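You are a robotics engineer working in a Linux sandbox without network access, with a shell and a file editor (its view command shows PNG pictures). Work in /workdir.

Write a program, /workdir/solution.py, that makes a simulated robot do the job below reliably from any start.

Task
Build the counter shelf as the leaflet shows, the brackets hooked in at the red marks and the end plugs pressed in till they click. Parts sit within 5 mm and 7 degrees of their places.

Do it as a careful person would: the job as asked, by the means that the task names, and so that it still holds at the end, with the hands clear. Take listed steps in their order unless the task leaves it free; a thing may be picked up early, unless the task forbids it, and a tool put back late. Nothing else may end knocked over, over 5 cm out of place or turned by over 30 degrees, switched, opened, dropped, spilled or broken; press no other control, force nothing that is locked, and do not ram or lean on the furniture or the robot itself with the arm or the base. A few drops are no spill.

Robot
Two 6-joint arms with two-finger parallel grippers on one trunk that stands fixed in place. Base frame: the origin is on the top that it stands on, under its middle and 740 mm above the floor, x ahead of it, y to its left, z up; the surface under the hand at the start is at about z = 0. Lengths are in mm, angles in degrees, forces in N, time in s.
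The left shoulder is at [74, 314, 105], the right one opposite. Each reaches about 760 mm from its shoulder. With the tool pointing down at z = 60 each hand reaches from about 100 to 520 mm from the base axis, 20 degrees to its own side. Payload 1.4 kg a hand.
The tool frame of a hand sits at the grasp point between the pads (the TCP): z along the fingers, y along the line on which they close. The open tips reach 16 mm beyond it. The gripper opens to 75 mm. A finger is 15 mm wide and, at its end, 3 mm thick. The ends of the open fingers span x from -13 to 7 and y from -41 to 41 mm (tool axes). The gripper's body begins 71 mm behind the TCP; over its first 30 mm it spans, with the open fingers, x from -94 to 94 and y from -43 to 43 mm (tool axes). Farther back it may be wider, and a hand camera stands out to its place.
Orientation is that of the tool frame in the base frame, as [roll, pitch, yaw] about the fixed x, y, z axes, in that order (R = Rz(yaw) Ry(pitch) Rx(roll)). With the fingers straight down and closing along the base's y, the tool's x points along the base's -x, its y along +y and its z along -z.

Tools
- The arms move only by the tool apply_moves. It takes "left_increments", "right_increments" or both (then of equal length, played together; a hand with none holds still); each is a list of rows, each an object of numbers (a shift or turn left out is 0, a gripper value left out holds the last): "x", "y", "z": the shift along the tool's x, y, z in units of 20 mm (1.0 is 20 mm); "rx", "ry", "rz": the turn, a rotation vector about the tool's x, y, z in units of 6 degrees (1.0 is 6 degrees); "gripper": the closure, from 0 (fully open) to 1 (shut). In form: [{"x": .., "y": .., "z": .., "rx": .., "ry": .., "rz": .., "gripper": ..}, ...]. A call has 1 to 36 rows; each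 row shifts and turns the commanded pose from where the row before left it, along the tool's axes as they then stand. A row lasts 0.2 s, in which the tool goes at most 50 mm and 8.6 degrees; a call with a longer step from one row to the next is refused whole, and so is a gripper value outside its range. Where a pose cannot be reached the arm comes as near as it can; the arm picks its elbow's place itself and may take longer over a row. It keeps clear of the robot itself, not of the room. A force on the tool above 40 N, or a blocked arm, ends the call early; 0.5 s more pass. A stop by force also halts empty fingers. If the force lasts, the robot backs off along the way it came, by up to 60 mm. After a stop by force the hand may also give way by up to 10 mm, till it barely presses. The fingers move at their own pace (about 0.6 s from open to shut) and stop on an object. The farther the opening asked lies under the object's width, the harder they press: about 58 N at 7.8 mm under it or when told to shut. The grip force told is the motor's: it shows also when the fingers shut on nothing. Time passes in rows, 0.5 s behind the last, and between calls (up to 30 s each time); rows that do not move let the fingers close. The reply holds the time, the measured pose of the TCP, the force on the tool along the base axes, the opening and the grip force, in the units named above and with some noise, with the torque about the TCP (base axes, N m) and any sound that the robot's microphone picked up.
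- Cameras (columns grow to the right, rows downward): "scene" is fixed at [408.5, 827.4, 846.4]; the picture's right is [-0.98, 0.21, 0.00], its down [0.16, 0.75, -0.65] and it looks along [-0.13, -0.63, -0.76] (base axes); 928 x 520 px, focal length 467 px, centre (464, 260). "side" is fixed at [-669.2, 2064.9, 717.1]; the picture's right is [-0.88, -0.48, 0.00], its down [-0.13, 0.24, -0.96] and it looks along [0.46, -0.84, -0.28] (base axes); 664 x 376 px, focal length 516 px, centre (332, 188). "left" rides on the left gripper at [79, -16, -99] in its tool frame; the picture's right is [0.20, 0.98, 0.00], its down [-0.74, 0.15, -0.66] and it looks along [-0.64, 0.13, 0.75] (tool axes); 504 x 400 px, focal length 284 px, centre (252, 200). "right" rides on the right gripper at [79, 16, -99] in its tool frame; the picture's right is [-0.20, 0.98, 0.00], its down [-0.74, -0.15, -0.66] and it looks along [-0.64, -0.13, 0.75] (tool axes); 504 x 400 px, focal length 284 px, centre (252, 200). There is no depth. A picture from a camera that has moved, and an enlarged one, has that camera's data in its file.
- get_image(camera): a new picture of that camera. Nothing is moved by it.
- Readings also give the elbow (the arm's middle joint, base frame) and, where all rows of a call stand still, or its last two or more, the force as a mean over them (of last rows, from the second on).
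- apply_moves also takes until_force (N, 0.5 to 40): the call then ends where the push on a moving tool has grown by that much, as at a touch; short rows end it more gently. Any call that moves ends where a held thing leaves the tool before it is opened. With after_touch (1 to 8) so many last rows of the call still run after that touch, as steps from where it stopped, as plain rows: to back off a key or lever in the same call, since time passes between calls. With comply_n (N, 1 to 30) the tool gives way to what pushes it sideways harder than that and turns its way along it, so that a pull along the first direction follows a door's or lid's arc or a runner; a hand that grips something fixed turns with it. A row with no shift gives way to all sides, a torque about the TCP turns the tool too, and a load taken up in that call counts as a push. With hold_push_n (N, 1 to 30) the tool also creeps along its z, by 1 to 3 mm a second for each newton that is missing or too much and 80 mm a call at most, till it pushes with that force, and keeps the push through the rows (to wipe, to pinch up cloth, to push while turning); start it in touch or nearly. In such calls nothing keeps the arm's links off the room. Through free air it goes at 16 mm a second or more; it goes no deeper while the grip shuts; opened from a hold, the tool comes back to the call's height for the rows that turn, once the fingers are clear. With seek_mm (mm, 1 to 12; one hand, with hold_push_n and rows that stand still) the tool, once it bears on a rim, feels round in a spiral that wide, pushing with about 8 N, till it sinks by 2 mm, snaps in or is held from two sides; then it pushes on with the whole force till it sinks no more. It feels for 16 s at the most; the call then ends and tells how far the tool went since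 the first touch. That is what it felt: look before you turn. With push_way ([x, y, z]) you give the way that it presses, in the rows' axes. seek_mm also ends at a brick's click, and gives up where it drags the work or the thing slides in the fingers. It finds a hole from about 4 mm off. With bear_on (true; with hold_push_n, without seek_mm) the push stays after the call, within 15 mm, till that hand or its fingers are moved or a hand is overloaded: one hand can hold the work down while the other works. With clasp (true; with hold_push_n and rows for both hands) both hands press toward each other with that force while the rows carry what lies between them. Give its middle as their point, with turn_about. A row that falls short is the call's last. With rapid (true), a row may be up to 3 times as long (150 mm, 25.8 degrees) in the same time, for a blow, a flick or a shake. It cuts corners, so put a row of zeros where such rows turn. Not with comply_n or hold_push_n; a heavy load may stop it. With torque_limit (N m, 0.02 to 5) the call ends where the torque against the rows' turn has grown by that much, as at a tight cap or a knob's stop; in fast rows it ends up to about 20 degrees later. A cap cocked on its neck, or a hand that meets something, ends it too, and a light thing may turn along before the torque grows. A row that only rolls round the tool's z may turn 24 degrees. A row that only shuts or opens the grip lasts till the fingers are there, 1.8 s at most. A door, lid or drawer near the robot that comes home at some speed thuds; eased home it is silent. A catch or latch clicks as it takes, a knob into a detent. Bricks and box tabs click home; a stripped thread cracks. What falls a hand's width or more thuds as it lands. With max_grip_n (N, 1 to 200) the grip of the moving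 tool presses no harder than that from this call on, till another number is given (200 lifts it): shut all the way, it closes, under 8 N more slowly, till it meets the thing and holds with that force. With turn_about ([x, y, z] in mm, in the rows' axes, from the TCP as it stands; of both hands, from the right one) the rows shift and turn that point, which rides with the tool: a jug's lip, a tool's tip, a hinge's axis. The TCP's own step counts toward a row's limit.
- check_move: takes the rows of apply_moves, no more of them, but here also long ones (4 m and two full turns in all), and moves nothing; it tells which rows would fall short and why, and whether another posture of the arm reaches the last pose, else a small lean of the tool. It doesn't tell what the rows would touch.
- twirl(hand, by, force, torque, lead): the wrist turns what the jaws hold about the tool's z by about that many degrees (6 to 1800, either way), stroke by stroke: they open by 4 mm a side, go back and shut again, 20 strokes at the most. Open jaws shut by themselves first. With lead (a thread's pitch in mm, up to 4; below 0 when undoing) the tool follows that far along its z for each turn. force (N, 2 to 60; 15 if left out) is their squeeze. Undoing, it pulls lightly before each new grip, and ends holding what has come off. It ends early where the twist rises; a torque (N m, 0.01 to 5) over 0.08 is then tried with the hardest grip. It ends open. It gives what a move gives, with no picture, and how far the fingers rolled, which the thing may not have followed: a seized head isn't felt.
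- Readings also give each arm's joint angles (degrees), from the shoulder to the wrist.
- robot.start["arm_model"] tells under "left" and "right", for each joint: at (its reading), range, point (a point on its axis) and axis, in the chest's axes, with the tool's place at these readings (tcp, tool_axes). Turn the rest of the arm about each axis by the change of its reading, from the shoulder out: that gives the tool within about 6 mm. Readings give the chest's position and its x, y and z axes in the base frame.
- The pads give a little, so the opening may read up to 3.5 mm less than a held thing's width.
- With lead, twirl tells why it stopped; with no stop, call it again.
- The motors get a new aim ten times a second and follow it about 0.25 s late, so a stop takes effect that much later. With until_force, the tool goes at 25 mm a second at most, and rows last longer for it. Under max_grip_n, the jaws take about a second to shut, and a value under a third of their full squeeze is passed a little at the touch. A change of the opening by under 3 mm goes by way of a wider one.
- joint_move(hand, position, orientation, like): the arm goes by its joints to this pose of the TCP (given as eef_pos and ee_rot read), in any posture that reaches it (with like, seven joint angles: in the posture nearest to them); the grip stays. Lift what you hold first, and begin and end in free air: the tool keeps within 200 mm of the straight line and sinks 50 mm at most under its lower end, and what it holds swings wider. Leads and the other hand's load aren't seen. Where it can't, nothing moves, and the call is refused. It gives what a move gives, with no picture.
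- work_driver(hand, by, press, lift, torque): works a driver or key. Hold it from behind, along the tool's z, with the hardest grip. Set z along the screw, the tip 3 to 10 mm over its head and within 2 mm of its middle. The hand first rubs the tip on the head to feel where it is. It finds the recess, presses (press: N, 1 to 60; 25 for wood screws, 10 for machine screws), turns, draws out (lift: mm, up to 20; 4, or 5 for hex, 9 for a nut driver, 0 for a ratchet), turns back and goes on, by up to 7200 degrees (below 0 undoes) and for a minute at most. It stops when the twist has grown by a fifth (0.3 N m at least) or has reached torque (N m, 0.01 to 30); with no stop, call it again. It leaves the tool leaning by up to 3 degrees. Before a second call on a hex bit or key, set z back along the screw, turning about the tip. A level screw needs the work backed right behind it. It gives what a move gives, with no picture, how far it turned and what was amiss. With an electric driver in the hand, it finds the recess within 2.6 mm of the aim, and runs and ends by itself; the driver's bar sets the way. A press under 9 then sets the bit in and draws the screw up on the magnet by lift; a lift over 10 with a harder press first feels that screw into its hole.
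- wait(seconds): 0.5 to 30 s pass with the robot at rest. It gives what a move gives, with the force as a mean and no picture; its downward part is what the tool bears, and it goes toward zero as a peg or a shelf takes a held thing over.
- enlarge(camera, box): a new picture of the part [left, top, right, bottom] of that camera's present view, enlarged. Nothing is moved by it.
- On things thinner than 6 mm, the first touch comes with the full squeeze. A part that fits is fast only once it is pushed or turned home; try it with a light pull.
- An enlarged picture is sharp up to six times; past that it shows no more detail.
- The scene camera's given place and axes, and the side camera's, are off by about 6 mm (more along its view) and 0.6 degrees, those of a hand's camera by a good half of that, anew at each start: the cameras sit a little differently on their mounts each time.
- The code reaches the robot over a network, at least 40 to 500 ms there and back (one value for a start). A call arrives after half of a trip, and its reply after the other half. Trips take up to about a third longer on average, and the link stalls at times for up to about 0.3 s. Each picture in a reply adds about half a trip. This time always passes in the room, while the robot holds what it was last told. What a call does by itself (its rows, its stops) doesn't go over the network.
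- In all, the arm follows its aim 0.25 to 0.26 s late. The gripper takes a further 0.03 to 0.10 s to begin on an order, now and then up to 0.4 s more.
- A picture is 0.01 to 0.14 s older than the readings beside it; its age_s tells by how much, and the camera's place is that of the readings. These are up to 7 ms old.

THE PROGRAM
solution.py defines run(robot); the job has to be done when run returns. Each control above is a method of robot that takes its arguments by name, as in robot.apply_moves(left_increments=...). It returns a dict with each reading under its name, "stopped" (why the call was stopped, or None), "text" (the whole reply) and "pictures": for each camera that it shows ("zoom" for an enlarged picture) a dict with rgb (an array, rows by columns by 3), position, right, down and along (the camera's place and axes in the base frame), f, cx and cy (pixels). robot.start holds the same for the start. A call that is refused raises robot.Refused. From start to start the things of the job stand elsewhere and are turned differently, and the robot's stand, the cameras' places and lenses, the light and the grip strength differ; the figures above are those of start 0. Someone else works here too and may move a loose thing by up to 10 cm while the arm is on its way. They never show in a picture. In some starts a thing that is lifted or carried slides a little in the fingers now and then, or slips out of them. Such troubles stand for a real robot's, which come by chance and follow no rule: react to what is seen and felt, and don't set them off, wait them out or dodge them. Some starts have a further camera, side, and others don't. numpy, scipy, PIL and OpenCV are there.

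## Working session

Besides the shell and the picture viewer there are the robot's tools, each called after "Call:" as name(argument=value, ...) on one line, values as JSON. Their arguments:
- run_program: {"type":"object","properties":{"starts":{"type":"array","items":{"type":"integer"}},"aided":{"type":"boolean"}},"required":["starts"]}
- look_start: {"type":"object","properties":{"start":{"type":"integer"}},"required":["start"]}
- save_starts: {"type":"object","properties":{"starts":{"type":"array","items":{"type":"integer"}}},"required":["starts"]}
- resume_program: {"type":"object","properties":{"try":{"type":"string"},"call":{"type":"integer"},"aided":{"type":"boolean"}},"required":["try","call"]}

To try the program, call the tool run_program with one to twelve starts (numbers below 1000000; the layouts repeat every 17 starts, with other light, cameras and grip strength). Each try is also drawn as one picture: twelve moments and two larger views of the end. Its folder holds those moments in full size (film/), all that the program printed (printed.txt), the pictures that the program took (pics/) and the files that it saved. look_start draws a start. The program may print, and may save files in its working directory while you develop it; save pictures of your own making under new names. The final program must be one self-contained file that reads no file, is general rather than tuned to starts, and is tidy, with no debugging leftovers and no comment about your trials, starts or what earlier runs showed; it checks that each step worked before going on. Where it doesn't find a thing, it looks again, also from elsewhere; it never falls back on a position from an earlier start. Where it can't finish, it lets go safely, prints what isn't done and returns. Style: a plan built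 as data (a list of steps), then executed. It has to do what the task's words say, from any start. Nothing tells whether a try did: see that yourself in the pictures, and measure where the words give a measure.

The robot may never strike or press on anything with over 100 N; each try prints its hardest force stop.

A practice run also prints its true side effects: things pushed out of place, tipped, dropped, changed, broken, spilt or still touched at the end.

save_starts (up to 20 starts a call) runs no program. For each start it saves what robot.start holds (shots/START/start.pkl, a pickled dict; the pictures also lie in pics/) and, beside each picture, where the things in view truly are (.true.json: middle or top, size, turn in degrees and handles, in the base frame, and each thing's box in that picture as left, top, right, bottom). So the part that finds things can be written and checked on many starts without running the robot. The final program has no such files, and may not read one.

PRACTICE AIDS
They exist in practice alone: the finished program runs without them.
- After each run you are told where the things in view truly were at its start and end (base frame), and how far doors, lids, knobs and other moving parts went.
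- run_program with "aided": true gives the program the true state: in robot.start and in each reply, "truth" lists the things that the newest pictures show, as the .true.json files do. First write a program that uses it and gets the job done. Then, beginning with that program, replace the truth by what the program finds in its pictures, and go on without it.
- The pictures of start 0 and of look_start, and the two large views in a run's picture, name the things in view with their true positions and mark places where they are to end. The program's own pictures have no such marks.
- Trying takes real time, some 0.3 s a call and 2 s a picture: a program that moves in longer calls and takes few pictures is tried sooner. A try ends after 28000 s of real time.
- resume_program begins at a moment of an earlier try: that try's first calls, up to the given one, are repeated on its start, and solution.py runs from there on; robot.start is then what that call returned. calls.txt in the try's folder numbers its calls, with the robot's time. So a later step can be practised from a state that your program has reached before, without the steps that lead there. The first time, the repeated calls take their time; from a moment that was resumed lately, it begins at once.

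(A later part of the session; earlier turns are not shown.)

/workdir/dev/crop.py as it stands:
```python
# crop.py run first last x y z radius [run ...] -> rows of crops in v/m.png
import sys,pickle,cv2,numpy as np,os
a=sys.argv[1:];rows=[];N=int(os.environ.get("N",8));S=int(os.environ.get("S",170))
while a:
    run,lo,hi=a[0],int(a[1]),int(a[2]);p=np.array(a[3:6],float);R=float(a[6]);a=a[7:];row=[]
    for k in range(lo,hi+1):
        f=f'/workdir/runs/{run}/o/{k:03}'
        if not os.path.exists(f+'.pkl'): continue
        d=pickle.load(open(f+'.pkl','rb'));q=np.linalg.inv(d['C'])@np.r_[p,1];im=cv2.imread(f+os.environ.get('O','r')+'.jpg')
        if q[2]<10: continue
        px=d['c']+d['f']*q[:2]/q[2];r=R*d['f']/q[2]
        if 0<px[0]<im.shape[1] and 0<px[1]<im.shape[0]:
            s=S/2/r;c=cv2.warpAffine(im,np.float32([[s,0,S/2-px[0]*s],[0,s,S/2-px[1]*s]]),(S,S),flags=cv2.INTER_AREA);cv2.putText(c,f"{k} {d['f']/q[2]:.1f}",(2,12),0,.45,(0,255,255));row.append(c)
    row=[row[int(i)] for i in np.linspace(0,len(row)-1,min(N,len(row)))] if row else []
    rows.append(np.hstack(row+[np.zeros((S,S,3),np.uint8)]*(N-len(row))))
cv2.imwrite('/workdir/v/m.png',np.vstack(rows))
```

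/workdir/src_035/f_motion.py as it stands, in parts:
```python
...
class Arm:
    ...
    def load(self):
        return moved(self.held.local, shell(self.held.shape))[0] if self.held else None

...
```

```bash
cd /workdir && awk '$1>=2055' runs/035_start155/log.txt | grep -v "  mv \|^ *[0-9]* c[0-9]* try" | cut -c1-170 | tail -75
```

```text
 2157 c1317 pre [0.3 -6.4 -0.7 -0.5 0.7 4.0]
 2161 c1320 re-found plug 3 0.44 0.59
 2161 c1320   pic515 right 0.3s lef0.8 boa0.6 pli0.9 bra0.7 *plu0.5 *plu0.6 *plu0.5
 2161 c1320 pre [-1.3 -4.9 0.4 -0.0 0.7 3.6]
 2170 c1324 at [-0.9 0.9 -0.7 0.1 0.1 0.3]
 2171 c1325 gap 25.00 25.80
 2175 c1327 lift [-0.0 -2.7 -2.0 -0.8 0.2 -0.1]
 2175 c1328 re-found plug 8 0.00 0.59
 2175 c1328   pic516 right 0.5s lef0.8 boa0.7 pli0.8 rai1.0 bra0.9 *plu0.6
 2175 c1328 slid [-0.0 -15.6 -8.0 -1.0 0.1 -0.1]
 2175 c1328 ===== right plug 6
 2175 c1328 [147.7 131.1 58.2] 0.23 0.00 ['right']
 2175 c1328 leg right [-0.0 -13.9 11.8] [-0.0 -0.8 -0.6] [-0.0 0.6 -0.8] 25.50 1.00 18.00 0.00
 2182 c1331   pic517 right 0.3s upr0.7 *plu0.6 *plu0.6
 2182 c1331 slid [0.0 -1.2 -1.5 5.0 -0.2 0.1]
 2182 c1332 re-found plug 3 0.50 0.60
 2182 c1332   pic518 right 0.2s *upr0.7 *plu0.5 *plu0.6
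 2182 c1333   pic519 right 0.2s upr0.8 *plu0.6 *plu0.7 *plu0.6
 2182 c1333 first [1.2 2.6 14.5] doubt [0.3 1.3 0.6]
 2189 c1335 watcher True
 2189 c1336   pic520 left 1.1s boa0.8 rig0.6 *upr0.7 bra0.4 rai0.6 boa0.8 *upr0.8 rai0.6 boa0.8 *upr0.7 rai0.6 boa0.8 *upr0.7 rai0.6 MISS plug
 2189 c1337   pic521 left 0.3s boa1.0 upr0.8 bra0.9 MISS plug
 2189 c1338 re-found plug 3 0.47 0.56
 2189 c1338   pic522 right 0.2s *upr0.7 *plu0.5 *plu0.6
 2189 c1339   pic523 right 0.3s upr0.8 *plu0.5
 2196 c1342   pic524 left 0.8s boa0.9 rig0.6 *upr0.7 rai0.6 boa0.9 *upr0.7 rai0.6 boa0.9 *upr0.7 rai0.6 boa0.9 *upr0.7 rai0.6 MISS plug
 2196 c1343   pic525 left 0.3s boa1.0 upr0.8 bra0.5 MISS plug
 2196 c1344 re-found plug 8 0.00 0.65
 2196 c1344   pic526 right 0.3s boa1.0 rig0.7 *upr0.8 *plu0.7
 2196 c1345 re-found plug 8 0.69 0.79
 2196 c1345   pic527 right 0.3s boa1.0 upr0.8 *plu0.5 *plu0.5 *plu0.8
 2196 c1345 miss [0.7 9.6 12.6] doubt [0.7 3.2 0.6]
 2203 c1348 re-found plug 3 0.00 0.62
 2203 c1348   pic528 left 0.9s boa0.9 rig0.6 *upr0.7 rai0.6 *plu0.6 *plu0.6 boa0.9 *upr0.8 rai0.6 boa0.9 *upr0.7 rai0.6 boa0.9 *upr0.7 rai0.6
 2203 c1349   pic529 left 0.2s boa1.0 upr0.9 bra0.7 MISS plug
 2203 c1350 re-found plug 8 0.49 0.63
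 2203 c1350   pic530 right 0.3s boa0.9 *upr0.8 *plu0.4 *plu0.6
 2203 c1351   pic531 right 0.2s upr0.9 *plu0.7 *plu0.6 *plu0.2
 2203 c1351 miss [0.8 0.6 5.9] doubt [0.4 1.4 0.4]
 2208 c1353 miss [1.2 0.4 3.4] doubt [0.6 1.6 0.6]
 2213 c1356 re-found plug 3 0.45 0.57
 2213 c1356   pic532 left 0.8s boa0.9 rig0.6 *upr0.7 rai0.6 *plu0.6 *plu0.6 boa0.9 *upr0.7 rai0.6 boa0.9 *upr0.7 rai0.6 boa0.9 *upr0.7 rai0.6
 2213 c1357 re-found plug 3 0.00 0.57
 2213 c1357   pic533 left 0.2s boa1.0 upr0.9 *plu0.6 *plu0.6
 2213 c1358   pic534 right 0.2s boa1.0 *upr0.9 *plu0.9
 2213 c1359   pic535 right 0.0s boa1.0 upr0.8 *plu0.9
 2213 c1359 stage 1 1 [0.7 0.4 2.3] [0.0 1.3 3.6]
 2219 c1362 back 34.00 [-1.7 -1.6 -0.1 -0.5 0.2 -0.1]
 2219 c1363   pic536 left 0.8s boa0.8 rig0.6 *upr0.7 rai0.6 *plu0.4 boa0.9 *upr0.7 rai0.6 boa0.9 *upr0.7 boa0.9 *upr0.7 rai0.6
 2219 c1364   pic537 left 0.1s boa1.0 upr0.8 bra0.6 plu0.5
 2219 c1365   pic538 right 0.2s boa1.0 *upr0.7 *plu0.7
 2219 c1366   pic539 right 0.0s boa1.0 upr0.9 plu0.8
 2219 c1366 final [0.6 0.3 0.4] [0.3 0.4 0.3 0.9 -0.0 0.4] True
 2231 c1373 press 6 [0.0 -0.7 5.2] False
 2233 c1375 press 10 [0.3 0.5 8.5] False
 2234 c1377 press 14 [0.7 0.7 12.7] False
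 2236 c1379 press 18 [0.6 0.0 14.7] False
 2237 c1381 press 22 [-0.2 -0.3 18.5] False
 2239 c1383 press 26 [0.2 -1.1 20.1] False
 2254 c1394 press 6 [-0.1 -0.4 4.8] False
 2255 c1396 press 10 [-0.5 -0.1 8.0] False
 2257 c1398 press 14 [0.0 -0.6 11.8] False
 2258 c1400 press 18 [0.2 -0.4 15.6] False
 2260 c1402 press 22 [0.4 0.0 18.1] False
 2261 c1404 press 26 [0.2 -0.6 21.5] False
 2276 c1415 press 6 [0.8 -0.7 4.9] False
 2278 c1417 press 10 [-0.1 -0.8 7.0] False
 2279 c1419 press 14 [-0.2 -0.4 9.7] False
 2281 c1421 press 18 [1.2 0.8 14.2] False
 2282 c1423 press 22 [1.6 0.2 17.7] False
 2284 c1425 press 26 [2.2 0.5 21.9] False
 2299 c1435   pic540 scene 0.3s *lef0.7 upr0.6 boa0.8 *rig0.5 upr0.4 boa0.8 *pli0.6 rai0.9 bra0.8 bra0.8 bra0.8 bra0.7 rai0.9 plu1.0
 2299 c1436   pic541 left 0.0s  MISS left tray MISS right tray MISS plinth
 2299 c1437   pic542 right 0.0s  MISS left tray MISS right tray MISS plinth
 2299 c1437 END cpu 566.77 MB 440
```

View /workdir/runs/035_start159/film.png

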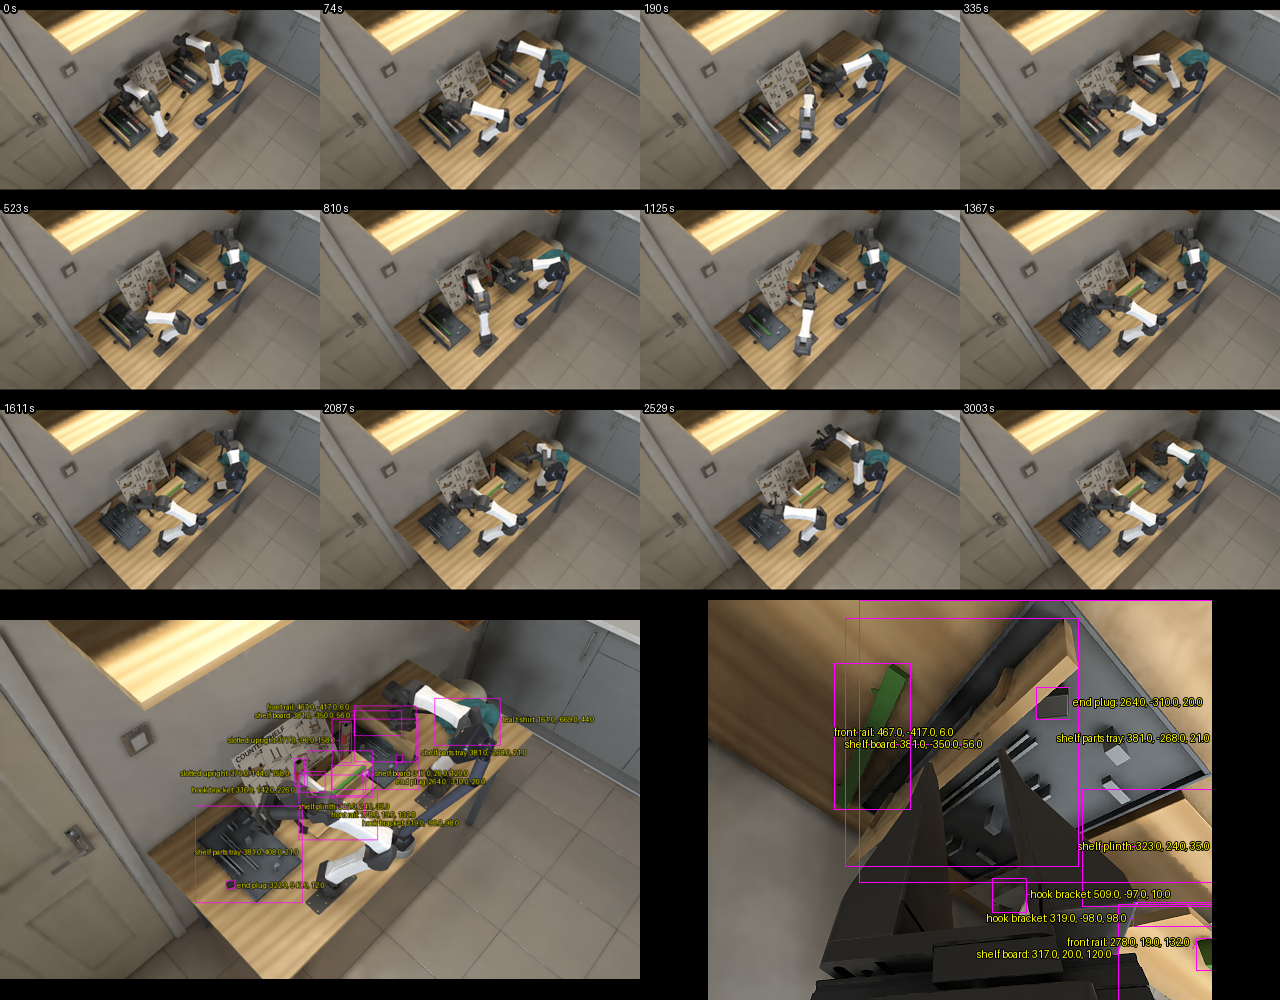

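```bash
cd /workdir && cat dev/mont.py; cd runs/035_start155/o && python3 /workdir/dev/mont.py 4 0 0.62 515.jpg 516.jpg 519.jpg 527.jpg 533.jpg 535.jpg 537.jpg 539.jpg
```

```text
import sys
from PIL import Image, ImageDraw
def mont(out,files,cols=3,rot=0,scale=1.0):
    ims=[Image.open(f).convert('RGB').rotate(rot,expand=True) for f in files]
    ims=[i.resize((int(i.width*scale),int(i.height*scale)),Image.LANCZOS) for i in ims]
    w=max(i.width for i in ims);h=max(i.height for i in ims)
    M=Image.new('RGB',(w*min(cols,len(ims)),h*((len(ims)+cols-1)//cols)))
    for k,(i,f) in enumerate(zip(ims,files)):
        ImageDraw.Draw(i).text((2,2),f.split('/')[-1],fill=(255,255,0))
        M.paste(i,((k%cols)*w,(k//cols)*h))
    M.save(out)
if __name__=='__main__':
    mont('/workdir/v/m.png',sys.argv[4:],int(sys.argv[1]),int(sys.argv[2]),float(sys.argv[3]))
```

View /workdir/v/m.png

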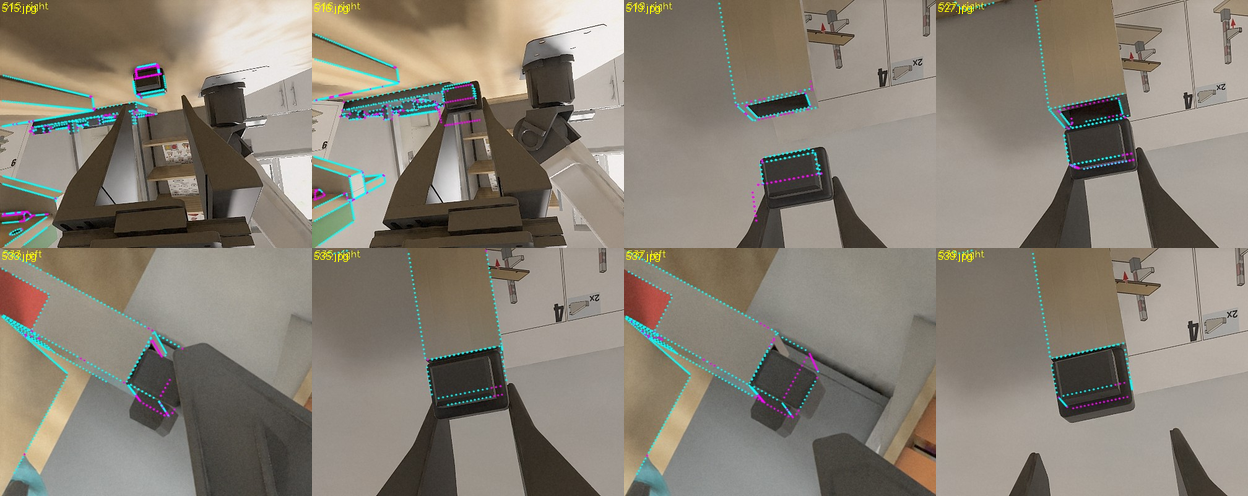

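```bash
cd /workdir && grep -n "TESTDROP" -B12 -A3 runs/035_start154/log.txt | cut -c1-150; awk '$1>=1279' runs/035_start154/log.txt | grep "try plug" | awk '{s=$(NF-1); if (s>0.42) print}' | cut -c1-100 | head -30; awk '$1>=1279' runs/035_start154/log.txt | grep -o "pic[0-9]*" | sed -n '1p;$p'
```

```text
1118- 1260 c897 pre [5.7 13.6 6.4 0.3 -0.7 -0.0]
1119- 1264 c899     mv l 16 lag [0.4 0.2 -0.5 0.9 -0.3 0.3] F [0.8 -0.6 0.1]
1120- 1264 c900   pic357 left 0.1s rig0.8 boa1.0 pli0.9 bra0.9 *plu0.9
1121- 1264 c900 pre [2.7 0.2 3.1 -0.1 -0.0 -0.1]
1122- 1269 c902     mv l 21 lag [0.4 0.4 -0.5 0.9 -0.4 0.2] F [0.3 -0.3 -0.9]
1123- 1269 c902 at [-1.8 0.2 -0.4 -0.0 -0.2 -0.1]
1124- 1270 c903 gap 24.80 25.80
1125- 1274 c905     mv l 16 lag [0.3 0.1 -0.3 0.5 -0.2 0.2] F [-0.9 -0.4 -0.7]
1126- 1274 c905 lift [-1.1 0.9 -3.6 0.6 0.2 -0.1]
1127- 1274 c906   pic358 left 0.2s rig0.8 boa0.8 pli0.9 *plu0.8
1128- 1274 c906 slid [0.1 0.7 0.2 0.6 -0.1 0.0]
1129- 1278 c908     mv l 12 lag [0.1 1.5 -0.1 -1.4 -1.8 1.0] F [-0.3 -0.1 -0.6]
1130: 1278 c908 TESTDROP from [274.1 11.6 339.4]
1131- 1279 c909 SOUND heard: thud
1132- 1279 c909 FAILED <prog.Body object at 0x7fe7e9204710>
1133- 1279 c909    why Lost ['plug'] ['fit_part', 'run', 'approach']
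 1294 c923 try plug [373.1 110.8 267.7] [-0.0 -0.0 1.0] -87.53 0.48 1
 1307 c927 try plug [372.1 35.6 270.4] [0.0 -0.0 1.0] 99.89 0.48 1
 1307 c927 try plug [371.0 35.8 271.1] [0.1 -0.1 1.0] 103.14 0.48 1
 1315 c931 try plug [370.5 -28.8 271.5] [-0.1 0.0 1.0] -97.19 0.48 1
 1315 c931 try plug [371.2 -29.5 271.5] [0.0 -0.1 1.0] 83.21 0.46 1
 1315 c931 try plug [373.4 111.2 268.2] [0.1 -0.0 1.0] 94.94 0.44 1
 1352 c947 try plug [371.3 113.9 140.8] [0.1 -0.0 1.0] 172.36 0.44 1
 1381 c955 try plug [369.8 113.7 141.7] [0.1 -0.0 1.0] 173.88 0.43 1
 1576 c1080 try plug [378.7 88.4 262.7] [0.1 -0.1 1.0] 87.20 0.44 0
 1576 c1080 try plug [374.1 29.2 269.8] [-0.1 0.2 1.0] -108.90 0.49 1
 1576 c1080 try plug [368.2 30.5 141.7] [0.0 0.0 1.0] -114.51 0.49 1
 1576 c1080 try plug [369.0 27.0 140.2] [0.9 -0.0 0.4] 93.70 0.49 1
 1576 c1080 try plug [368.8 26.5 137.8] [0.0 -1.0 0.0] -107.85 0.43 0
 1597 c1088 try plug [366.8 74.1 138.2] [0.9 0.0 0.4] -106.24 0.46 1
 1597 c1088 try plug [369.0 77.4 142.6] [-0.1 0.0 -1.0] -169.15 0.43 0
 1597 c1088 try plug [368.3 73.1 145.8] [-1.0 -0.0 -0.1] 71.14 0.47 1
 1620 c1095 try plug [374.2 73.0 141.3] [-0.1 -0.1 1.0] -2.75 0.44 1
 1635 c1099 try plug [418.9 164.5 28.5] [-0.1 -0.0 1.0] 170.77 0.45 1
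 1635 c1099 try plug [421.0 162.7 26.4] [-0.2 -0.2 1.0] 174.33 0.58 1
 1665 c1107 try plug [381.0 12.8 266.6] [-0.0 0.1 1.0] 152.70 0.44 1
 1687 c1111 try plug [376.1 101.0 261.3] [-0.3 -0.1 1.0] 154.71 0.45 1
 1706 c1115 try plug [380.1 94.6 140.0] [1.0 -0.0 0.2] 92.58 0.46 1
 1706 c1115 try plug [372.3 95.9 136.1] [-0.1 -0.3 1.0] 172.99 0.45 2
 1733 c1122 try plug [377.8 98.4 265.4] [-0.8 0.3 0.5] -116.69 0.53 1
 1733 c1122 try plug [382.0 93.6 136.9] [0.9 -0.0 0.5] 81.12 0.57 3
 1733 c1122 try plug [373.9 -9.6 267.2] [-0.0 0.0 1.0] -117.00 0.47 1
 1733 c1122 try plug [421.6 -16.4 20.1] [0.1 0.5 0.9] -174.56 0.49 2
 1786 c1138 try plug [376.4 103.3 271.8] [-0.2 0.1 -1.0] -26.92 0.53 1
 1786 c1138 try plug [375.8 16.4 269.9] [0.1 1.0 -0.1] 117.05 0.58 1
 1786 c1138 try plug [379.6 11.3 248.9] [-0.0 -0.1 1.0] 67.31 0.57 1
pic359
pic614
```

View /workdir/runs/035_start154/film.png

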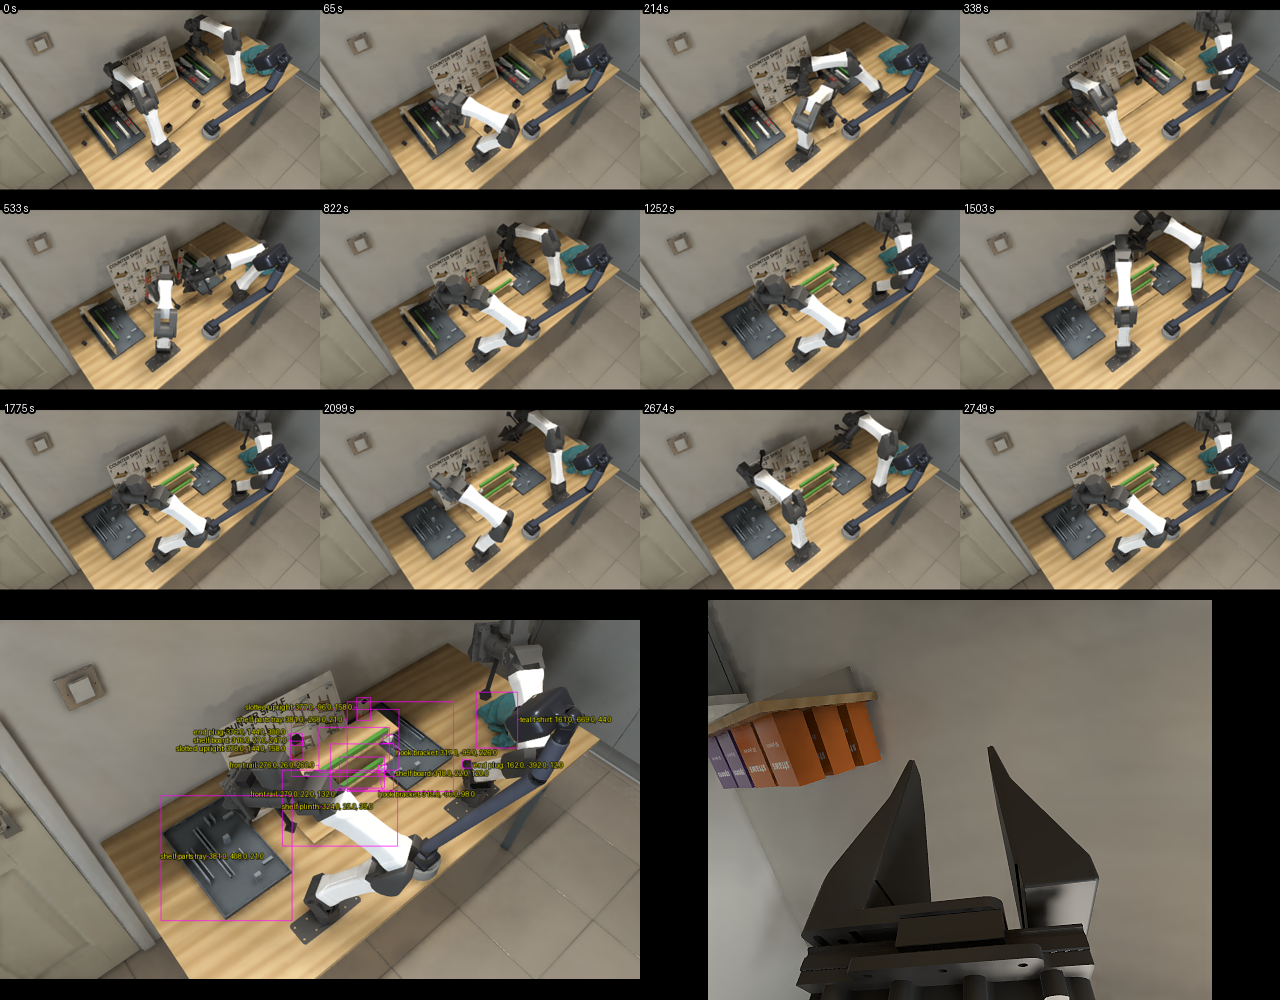

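```bash
cd /workdir && awk '$1>=1580 && $1<=1720' runs/035_start160/log.txt | grep -v "  mv " | awk '!/try plug/ || $(NF-1)>0.55' | grep -v "pic.*scene" | cut -c1-150 | head -60
```

```text
 1594 c968   pic356 left 0.4s upr0.9 upr0.8 boa0.9 bra0.6 plu0.9 rai1.0 *plu0.6 *plu0.6 *plu0.6
 1594 c968 pre [-5.9 3.6 33.1 -0.9 0.3 -0.6]
 1599 c971   pic357 left 0.3s upr0.8 upr0.9 boa0.9 bra0.7 bra0.6 plu0.9 rai0.9 MISS plug
 1599 c971 FAILED <prog.Body object at 0x7f10fb779490>
 1599 c971    why Lost ['plug'] ['fit_part', 'fetch', 'take', 'pick', 'reach_for']
 1608 c978   pic359 left 0.0s  MISS left tray MISS right tray MISS plinth
 1608 c979   pic360 right 0.0s  MISS left tray MISS right tray MISS plinth
 1608 c979 ===== right plug 1
 1616 c983   pic362 right 0.6s boa0.9 rig0.7 upr0.7 pli0.8 bra0.7
 1623 c987   pic364 right 1.2s lef0.7 upr0.7 boa0.8 rig0.9 upr0.5 boa0.8 pli0.7 bra0.6 bra0.8 bra0.7 bra0.6 plu0.8 rai0.9 rai0.9
 1634 c991   pic366 right 0.9s lef0.8 boa0.9 rig0.8 upr0.8 boa0.9 pli0.6 bra0.6 bra0.8 bra0.5 rai0.6
 1634 c991 try plug [296.0 55.3 266.3] [1.0 0.0 0.0] 33.10 0.56 1
 1649 c995   pic368 left 0.8s upr0.5 rig0.8 upr0.7 boa0.9 pli0.9 bra0.7 bra0.9 rai1.0
 1649 c995 try plug [292.8 58.5 266.3] [0.0 -1.0 0.0] -19.89 0.56 2
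 1649 c995 try plug [292.8 58.5 265.8] [-0.0 1.0 0.0] 169.22 0.65 2
 1649 c995 try plug [292.6 132.3 140.9] [-0.1 -0.1 1.0] 177.55 0.61 1
 1649 c995 try plug [292.9 58.6 266.4] [-0.0 1.0 0.0] 133.05 0.60 2
 1663 c999   pic370 right 0.6s boa0.8 rig0.7 upr0.8 pli0.9 bra0.7
 1666 c1002   pic371 left 0.8s upr0.7 rig0.6 upr0.8 boa0.8 pli1.0 bra0.7 bra0.9 plu0.9 rai1.0
 1672 c1005   pic372 right 0.8s lef0.7 upr0.5 boa0.9 boa0.9 pli0.7 bra0.7 bra0.8 bra0.9 rai1.0 rai1.0
 1672 c1005 try plug [293.0 58.6 266.1] [0.0 -1.0 0.0] -3.10 0.64 4
 1672 c1005 try plug [292.5 60.3 263.9] [0.0 0.0 1.0] 92.99 0.64 3
 1672 c1005 try plug [292.9 58.6 266.3] [-0.0 1.0 0.0] 164.92 0.69 4
 1672 c1005 try plug [292.9 58.8 266.3] [0.0 -1.0 0.0] -8.16 0.64 4
 1672 c1005 SURVEY rounds 5 missing [] cpu 42.38
 1696 c1009 [292.9 58.6 266.3] 21.29 1.29 ['right']
 1696 c1009 [292.9 58.6 266.3] 21.29 1.29 ['right']
 1696 c1009 [292.9 58.6 266.3] 21.28 1.28 ['right']
 1696 c1009 leg right [0.0 5.5 3.6] [0.0 -0.4 0.9] [0.0 -0.9 -0.4] 25.80 0.75 18.00 0.00
 1711 c1012   pic373 right 0.3s upr0.8 upr0.8 boa1.0 bra0.7 plu1.0 rai1.0 MISS plug
 1711 c1012 FAILED <prog.Body object at 0x7f10fb77af00>
 1711 c1012    why Lost ['plug'] ['fit_part', 'fetch', 'take', 'pick', 'reach_for']
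 1718 c1017   pic375 left 0.0s  MISS left tray MISS right tray MISS plinth
 1718 c1018   pic376 right 0.0s  MISS left tray MISS right tray MISS plinth
 1718 c1018 ===== right plug 2
```

```bash
cd /workdir && awk '$1>=2380 && $1<=2500' runs/035_start166/log.txt | grep -v "  mv " | cut -c1-150 | tail -42
```

```text
 2421 c1251   pic417 left 0.3s upr0.7 boa0.9 *upr0.6 boa0.7 bra0.8 rai1.0 plu1.0 *plu0.5 *plu0.5
 2421 c1252   pic418 left 0.2s boa0.8 upr0.9 rai0.5 *plu0.7 *plu0.8 *plu0.8
 2421 c1253   pic419 right 0.2s boa0.8 *upr0.7 *plu0.7 *plu0.7 *plu0.7
 2421 c1254   pic420 right 0.1s boa0.9 upr0.8 *plu0.9
 2421 c1254 miss [6.2 4.7 4.6] doubt [0.1 0.3 0.2]
 2428 c1256 miss [3.2 2.1 4.6] doubt [0.4 0.7 0.5]
 2434 c1259   pic421 left 0.3s upr0.7 boa0.8 *upr0.6 boa0.6 bra0.8 rai1.0 *plu0.6 *plu0.5 *plu0.5
 2434 c1260   pic422 left 0.1s boa0.7 upr0.9 rai0.5 *plu0.9
 2434 c1261 re-found plug 8 0.58 0.69
 2434 c1261   pic423 right 0.2s boa0.9 *upr0.7 *plu0.6 *plu0.6 *plu0.7
 2434 c1262   pic424 right 0.0s boa1.0 upr0.8 *plu0.8
 2434 c1262 miss [3.0 1.7 4.8] doubt [0.2 1.2 0.3]
 2442 c1264 miss [3.1 1.0 4.8] doubt [0.4 1.3 0.6]
 2447 c1267   pic425 left 0.3s upr0.7 boa0.9 *upr0.7 boa0.6 bra0.9 rai1.0 *plu0.6 *plu0.6 *plu0.6
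 2447 c1268   pic426 left 0.1s boa0.7 upr0.9 rai0.5 *plu0.8
 2447 c1269   pic427 right 0.2s boa0.9 *upr0.7 *plu0.6 *plu0.7 *plu0.6
 2447 c1270   pic428 right 0.0s boa1.0 upr0.8 *plu0.8
 2447 c1270 miss [4.2 0.4 4.7] doubt [0.2 0.4 0.2]
 2456 c1272 miss [3.7 0.6 4.7] doubt [0.4 0.7 0.5]
 2460 c1275   pic429 left 0.3s upr0.7 boa0.8 rig0.4 *upr0.6 boa0.5 bra0.9 rai1.0 *plu0.6 *plu0.5
 2460 c1276 re-found plug 3 0.55 0.85
 2460 c1276   pic430 left 0.2s boa0.8 upr0.9 rai0.5 *plu0.6 *plu0.8
 2460 c1277 re-found plug 8 0.59 0.74
 2460 c1277   pic431 right 0.2s boa0.9 *upr0.7 *plu0.6 *plu0.7 *plu0.7
 2460 c1278   pic432 right 0.1s boa1.0 upr0.8 *plu0.8
 2460 c1278 stage 1 1 [3.4 1.6 8.6] [-0.2 -0.4 7.2]
 2477 c1281 feel [-4.2 3.2 -0.4 -0.5 0.5 0.3] [-1.2 0.1 3.6]
 2482 c1284   pic433 left 0.3s upr0.7 boa0.9 rig0.4 *upr0.6 boa0.5 bra0.9 rai1.0 *plu0.5 *plu0.5
 2482 c1285   pic434 left 0.1s boa0.7 upr0.9 rai0.5 *plu0.8
 2482 c1286   pic435 right 0.3s boa0.9 *upr0.7 *plu0.7 *plu0.7 *plu0.7
 2482 c1287   pic436 right 0.1s boa1.0 upr0.8 *plu0.9
 2482 c1287 stage 1 2 [2.1 5.7 8.7] [-0.3 -0.9 6.8]
 2489 c1290   pic437 left 0.5s upr0.7 boa0.9 rig0.4 *upr0.6 boa0.5 bra0.8 rai1.0 *plu0.6 *plu0.6
 2489 c1291   pic438 left 0.1s boa0.8 upr0.9 rai0.5 *plu0.8
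 2489 c1292   pic439 right 0.2s boa0.9 *upr0.7 *plu0.7 *plu0.7 *plu0.7
 2489 c1293   pic440 right 0.0s boa1.0 upr0.8 *plu0.9
 2489 c1293 first [3.2 2.6 4.6] doubt [0.2 0.4 0.2]
 2499 c1295 watcher True
 2499 c1296   pic441 left 0.5s boa0.8 rig0.5 *upr0.7 pli0.9 rai0.4 MISS plug
 2499 c1297   pic442 left 0.2s boa1.0 upr0.8 bra0.8 *plu0.6 *plu0.6 *plu0.6
 2499 c1298   pic443 right 0.2s boa0.9 *upr0.7 *plu0.6 *plu0.6 *plu0.6
 2499 c1299   pic444 right 0.1s boa1.0 upr0.8 *plu0.9
```

```bash
cd /workdir && N=7 S=185 O='' python3 dev/crop.py 035_start160 356 373 293 58 266 32 035_start160 374 420 293 58 266 32 && cp v/m.png v/m1.png && cd runs/035_start166/o && python3 /workdir/dev/mont.py 4 0 0.62 418.jpg 420.jpg 422.jpg 428.jpg 430.jpg 432.jpg 442.jpg 444.jpg; cd /workdir; python3 -c "
import cv2,numpy as np
a,b=cv2.imread('v/m1.png'),cv2.imread('v/m.png');w=max(a.shape[1],b.shape[1]);p=lambda x:np.pad(x,((0,0),(0,w-x.shape[1]),(0,0)));cv2.imwrite('v/m.png',np.vstack([p(a),p(b)]))"; awk '$1>=2257 && $1<=2421' runs/035_start166/log.txt | grep -v "  mv \|pic\|re-found" | cut -c1-150
```

```text
 2257 c1171 try plug [132.4 107.8 9.9] [0.0 -1.0 0.0] -162.32 0.75 3
 2257 c1171 try plug [348.3 569.2 13.0] [-0.0 -0.4 0.9] -100.49 0.48 1
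 2257 c1171 try plug [345.0 573.1 15.3] [0.2 -0.0 1.0] 174.36 0.54 1
 2257 c1171 try plug [81.6 254.9 12.0] [-0.0 0.0 1.0] -1.48 0.21 0
 2257 c1171 try plug [185.4 575.3 12.1] [-0.0 -0.0 1.0] -92.97 0.44 0
 2257 c1171 try plug [342.7 551.0 12.0] [-0.0 -0.0 1.0] 172.98 0.27 0
 2257 c1171 try plug [81.4 212.9 11.2] [0.0 -0.3 1.0] 177.96 0.21 0
 2257 c1171 try plug [350.1 -475.1 20.6] [-0.1 0.1 1.0] -96.48 0.18 0
 2257 c1171 try plug [131.9 106.6 11.6] [0.0 -0.0 1.0] -101.73 0.61 3
 2257 c1171 try plug [131.8 108.6 12.8] [1.0 0.0 0.0] 162.69 0.59 3
 2257 c1171 try plug [130.4 103.7 12.7] [0.9 0.0 0.4] -14.52 0.35 0
 2257 c1171 try plug [132.4 107.9 9.9] [-0.0 1.0 0.0] 21.28 0.74 3
 2257 c1171 try plug [132.1 107.6 10.0] [-0.0 0.9 0.4] 73.73 0.60 3
 2257 c1171 try plug [131.1 103.5 12.7] [-0.0 -0.0 -1.0] -100.38 0.54 3
 2257 c1171 try plug [132.2 107.7 10.1] [0.0 -0.9 0.4] -104.54 0.62 3
 2257 c1171 try plug [132.4 107.9 9.9] [0.0 -1.0 0.0] -158.31 0.74 3
 2257 c1171 try plug [132.7 103.4 12.8] [-0.9 0.0 0.4] 174.28 0.40 0
 2257 c1171 try plug [130.6 108.8 13.0] [-1.0 -0.0 0.0] -13.84 0.60 3
 2257 c1171 try plug [345.2 570.5 11.9] [-0.0 0.0 1.0] -8.70 0.41 1
 2257 c1171 try plug [345.1 574.9 13.1] [1.0 -0.0 -0.0] -21.48 0.51 1
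 2257 c1171 try plug [347.8 579.4 12.6] [0.9 -0.0 0.4] 173.37 0.61 1
 2257 c1171 try plug [347.2 574.4 9.9] [0.0 1.0 0.0] 0.00 0.31 0
 2257 c1171 try plug [349.1 574.5 9.9] [0.0 0.9 0.4] 74.74 0.00 0
 2257 c1171 try plug [350.9 579.3 12.1] [0.0 -0.0 -1.0] -94.16 0.49 1
 2257 c1171 try plug [348.2 568.6 9.9] [0.0 -0.9 0.4] -105.60 0.00 0
 2257 c1171 try plug [347.4 575.7 9.9] [0.0 -1.0 -0.0] -83.84 0.38 0
 2257 c1171 try plug [346.5 578.5 12.8] [-0.9 0.0 0.4] -1.89 0.57 1
 2257 c1171 try plug [345.4 576.0 12.9] [-1.0 -0.0 -0.0] 159.54 0.62 1
 2257 c1171 SURVEY rounds 3 missing [] cpu 19.11
 2279 c1176 [132.4 107.9 9.9] 20.47 0.47 ['right']
 2279 c1176 [132.4 107.9 9.9] 1.68 0.67 ['right', 'right']
 2279 c1176 leg right [0.0 -6.9 19.6] [0.0 0.6 -0.8] [0.0 0.8 0.6] 25.80 0.58 18.00 0.00
 2292 c1180 pre [6.2 -9.0 18.7 1.9 1.8 -0.6]
 2298 c1183 pre [-1.2 -3.4 2.5 1.5 1.7 -0.4]
 2304 c1185 at [3.5 -0.7 -5.4 -1.2 -0.9 0.1]
 2309 c1187 at [2.7 -0.1 0.8 -0.4 -0.5 -0.1]
 2312 c1189 at [0.4 -0.2 -1.8 -0.7 -0.4 0.2]
 2315 c1192 gap 25.00 25.80
 2320 c1194 lift [-1.1 -0.5 -6.8 -1.4 0.0 0.1]
 2320 c1195 slid [0.0 0.0 0.0 0.0 0.0 0.0]
 2320 c1195 leg right [0.0 -1.6 18.9] [0.0 0.8 -0.6] [0.0 -0.6 -0.8] 25.80 0.47 18.00 0.00
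 2331 c1200 slid [0.0 0.0 0.0 0.0 0.0 0.0]
 2342 c1204 down [1.2 0.6 -1.9 -0.1 0.1 -0.4]
 2349 c1209 back 34.00 [1.5 -0.4 0.8 -1.6 -0.5 -0.3]
 2358 c1213 pre [-11.2 -1.9 10.1 1.7 1.6 -0.6]
 2364 c1216 pre [-3.7 -2.4 -3.7 0.9 1.2 -0.0]
 2368 c1219 pre [-2.2 -1.4 -1.2 1.1 0.9 -0.1]
 2375 c1221 at [1.0 0.4 3.2 0.1 -0.6 0.2]
 2379 c1223 at [1.0 -0.2 -1.2 -1.0 -0.4 0.3]
 2382 c1226 gap 25.00 25.80
 2386 c1228 lift [-0.5 0.1 2.2 -0.6 -0.3 0.1]
 2386 c1229 slid [-0.3 -0.9 0.4 0.6 0.4 0.1]
 2395 c1232 slid [0.0 0.8 -0.0 -1.7 0.2 0.1]
 2395 c1235 first [8.0 0.1 7.7] doubt [0.2 0.4 0.2]
 2403 c1237 watcher True
 2412 c1248 miss [16.4 6.6 5.0] doubt [0.2 0.3 0.2]
 2421 c1254 miss [6.2 4.7 4.6] doubt [0.1 0.3 0.2]
```

View /workdir/v/m.png

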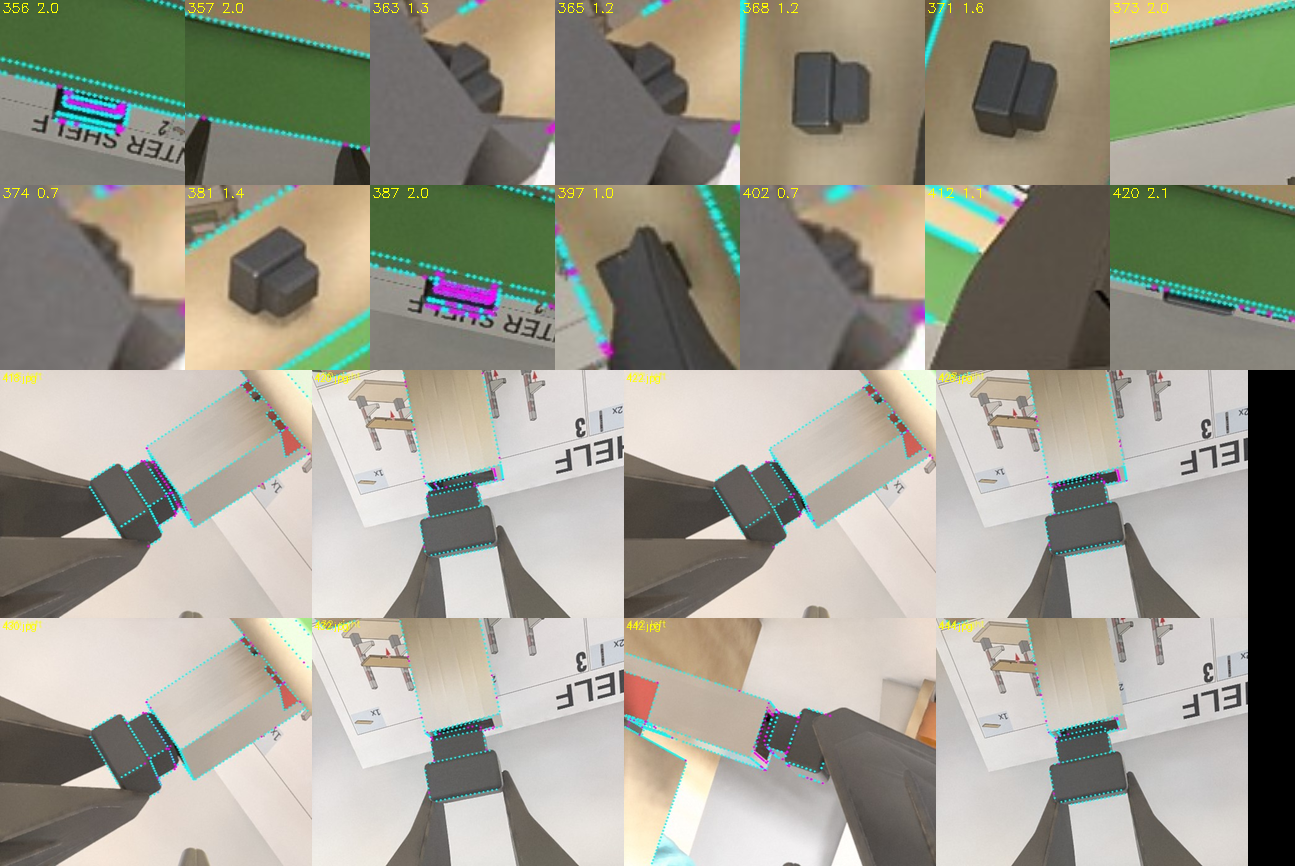

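```bash
cd /workdir && export OMP_NUM_THREADS=1 && awk '$1>=2386 && $1<=2465' runs/035_start166/log.txt | grep "  mv \|miss\|first" | cut -c1-150; python3 - <<'E'
import pickle,numpy as np
np.set_printoptions(precision=1,suppress=True,linewidth=150)
for r in pickle.load(open('/workdir/runs/035_start166/rec.pkl','rb')):
    if 1230<r[0]<1275 and r[1]=='right': print(r[0],r[3],r[4],r[5])
E
grep -n "^LOW\|^HIGH\|^FLEX\|^GIVE\|^DROOP\|^BACKLASH" -A1 src/e_arm.py; grep -n "def leeway" -A10 src/e_arm.py; grep -n "def friction" -A6 src/e_arm.py
```

```text
 2386 c1228     mv r 16 lag [-0.3 -1.5 1.9 -1.3 1.8 0.7] F [-0.2 0.7 -0.3]
 2395 c1231     mv r 28 lag [-3.0 -3.7 6.9 -4.8 5.1 -1.9] F [-1.4 -1.8 -3.1]
 2395 c1235 first [8.0 0.1 7.7] doubt [0.2 0.4 0.2]
 2403 c1237     mv l 16 lag [0.3 0.1 -1.7 2.3 0.9 1.2] F [0.5 -0.2 0.7]
 2412 c1244     mv r 16 lag [-3.8 -2.2 3.9 -2.1 4.1 -0.8] F [0.7 0.1 0.4]
 2412 c1248 miss [16.4 6.6 5.0] doubt [0.2 0.3 0.2]
 2421 c1250     mv r 18 lag [-3.6 -2.0 4.4 -2.7 3.8 -0.8] F [0.3 1.2 0.8]
 2421 c1254 miss [6.2 4.7 4.6] doubt [0.1 0.3 0.2]
 2428 c1256     mv r 15 lag [-3.5 -1.8 4.3 -2.6 3.8 -0.7] F [1.4 0.1 1.1]
 2428 c1256 miss [3.2 2.1 4.6] doubt [0.4 0.7 0.5]
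 2434 c1258     mv r 20 lag [-3.5 -2.0 4.2 -2.6 3.8 -0.6] F [0.3 0.8 1.9]
 2434 c1262 miss [3.0 1.7 4.8] doubt [0.2 1.2 0.3]
 2442 c1264     mv r 19 lag [-3.2 -2.0 4.2 -2.7 3.4 -0.8] F [1.0 0.7 2.2]
 2442 c1264 miss [3.1 1.0 4.8] doubt [0.4 1.3 0.6]
 2447 c1266     mv r 19 lag [-3.4 -2.4 4.6 -3.0 3.6 -0.9] F [0.2 0.7 0.2]
 2447 c1270 miss [4.2 0.4 4.7] doubt [0.2 0.4 0.2]
 2456 c1272     mv r 20 lag [-3.3 -2.7 4.6 -3.0 3.7 -0.8] F [0.5 -0.5 1.0]
 2456 c1272 miss [3.7 0.6 4.7] doubt [0.4 0.7 0.5]
 2460 c1274     mv r 17 lag [-3.2 -3.8 2.9 -5.7 2.5 -0.9] F [-0.2 -0.4 7.2]
1231 False [ 39.9   7.8  51.2  80.2 -31.9  27.9] [ 36.9   4.   58.1  75.4 -26.8  26. ]
1244 True [ 39.    4.   60.2  73.6 -30.5  27.1] [ 35.2   1.8  64.2  71.5 -26.5  26.3]
1250 True [ 40.9   4.8  58.7  74.7 -31.8  28. ] [ 37.3   2.8  63.   72.  -28.   27.2]
1256 True [ 41.7   4.7  58.7  74.9 -32.4  28.3] [ 38.2   2.9  62.9  72.3 -28.7  27.5]
1258 True [ 41.7   4.7  58.8  75.1 -32.4  28.3] [ 38.2   2.8  63.   72.5 -28.7  27.8]
1264 True [ 41.3   5.1  58.1  75.9 -31.6  27.9] [ 38.1   3.1  62.3  73.2 -28.2  27.1]
1266 True [ 41.3   5.1  58.2  75.9 -31.6  28. ] [ 37.9   2.7  62.8  72.9 -28.   27.1]
1272 True [ 41.2   5.4  58.2  75.9 -31.6  28.1] [ 37.9   2.7  62.9  72.9 -28.   27.3]
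1274 True [ 41.3   3.9  64.7  73.7 -31.1  28.1] [ 38.1   0.1  67.6  68.  -28.6  27.2]
5:LOW = np.array([-145, -80, 24, -87, -87, -117.0])
6:HIGH = np.array([145, 110, 168, 87, 87, 117.0])
7-JOINT_AXES = (2, 1, 1, 1, 2, 0)
--
11:FLEX = np.array([0, 0.05, 0.06, 0.44, 0.66, 0])                 # degrees per N m, not read by the motors
12:BACKLASH = np.array([0.2, 0.08, 0.02, 0.07, 0.11, 0.08])        # degrees
13-FRICTION = np.array([0.45, 0.6, 0.4, 1.2, 1.2, 1.1])            # degrees by which a joint trails its aim
--
15:DROOP = np.array([0, 0.05, 0.02, 0.2, 0, 0])                    # degrees per N m by which a motor rests below its aim
16:GIVE = np.degrees(1 / np.array([80, 80, 80, 10, 10, 10.0]))     # degrees per N m by which a motor yields
17-GROUP = 10
57:def leeway(q):
58-    """How far the joints are from their nearest limit."""
59-    return np.nan_to_num(np.minimum(q - LOW, HIGH - q).min(-1), nan=-99)
60-
61-
62-def joint_screws(frames):
63-    """The screw of a degree of each joint (6 x 6)."""
64-    axes = frames[range(6), :3, JOINT_AXES]
65-    return np.vstack([np.radians(np.cross(frames[:6, :3, 3], axes)).T, axes.T])
66-
67-
79:def friction(q):
80-    """By how much each joint trails its aim in a posture."""
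81-    return FRICTION + DRAG * abs(gravity(link_frames(q)[0]))
82-
83-
84-class Linkage(Body):
85-    """The joints of an arm. Its six freedoms are the errors of their angles."""
```

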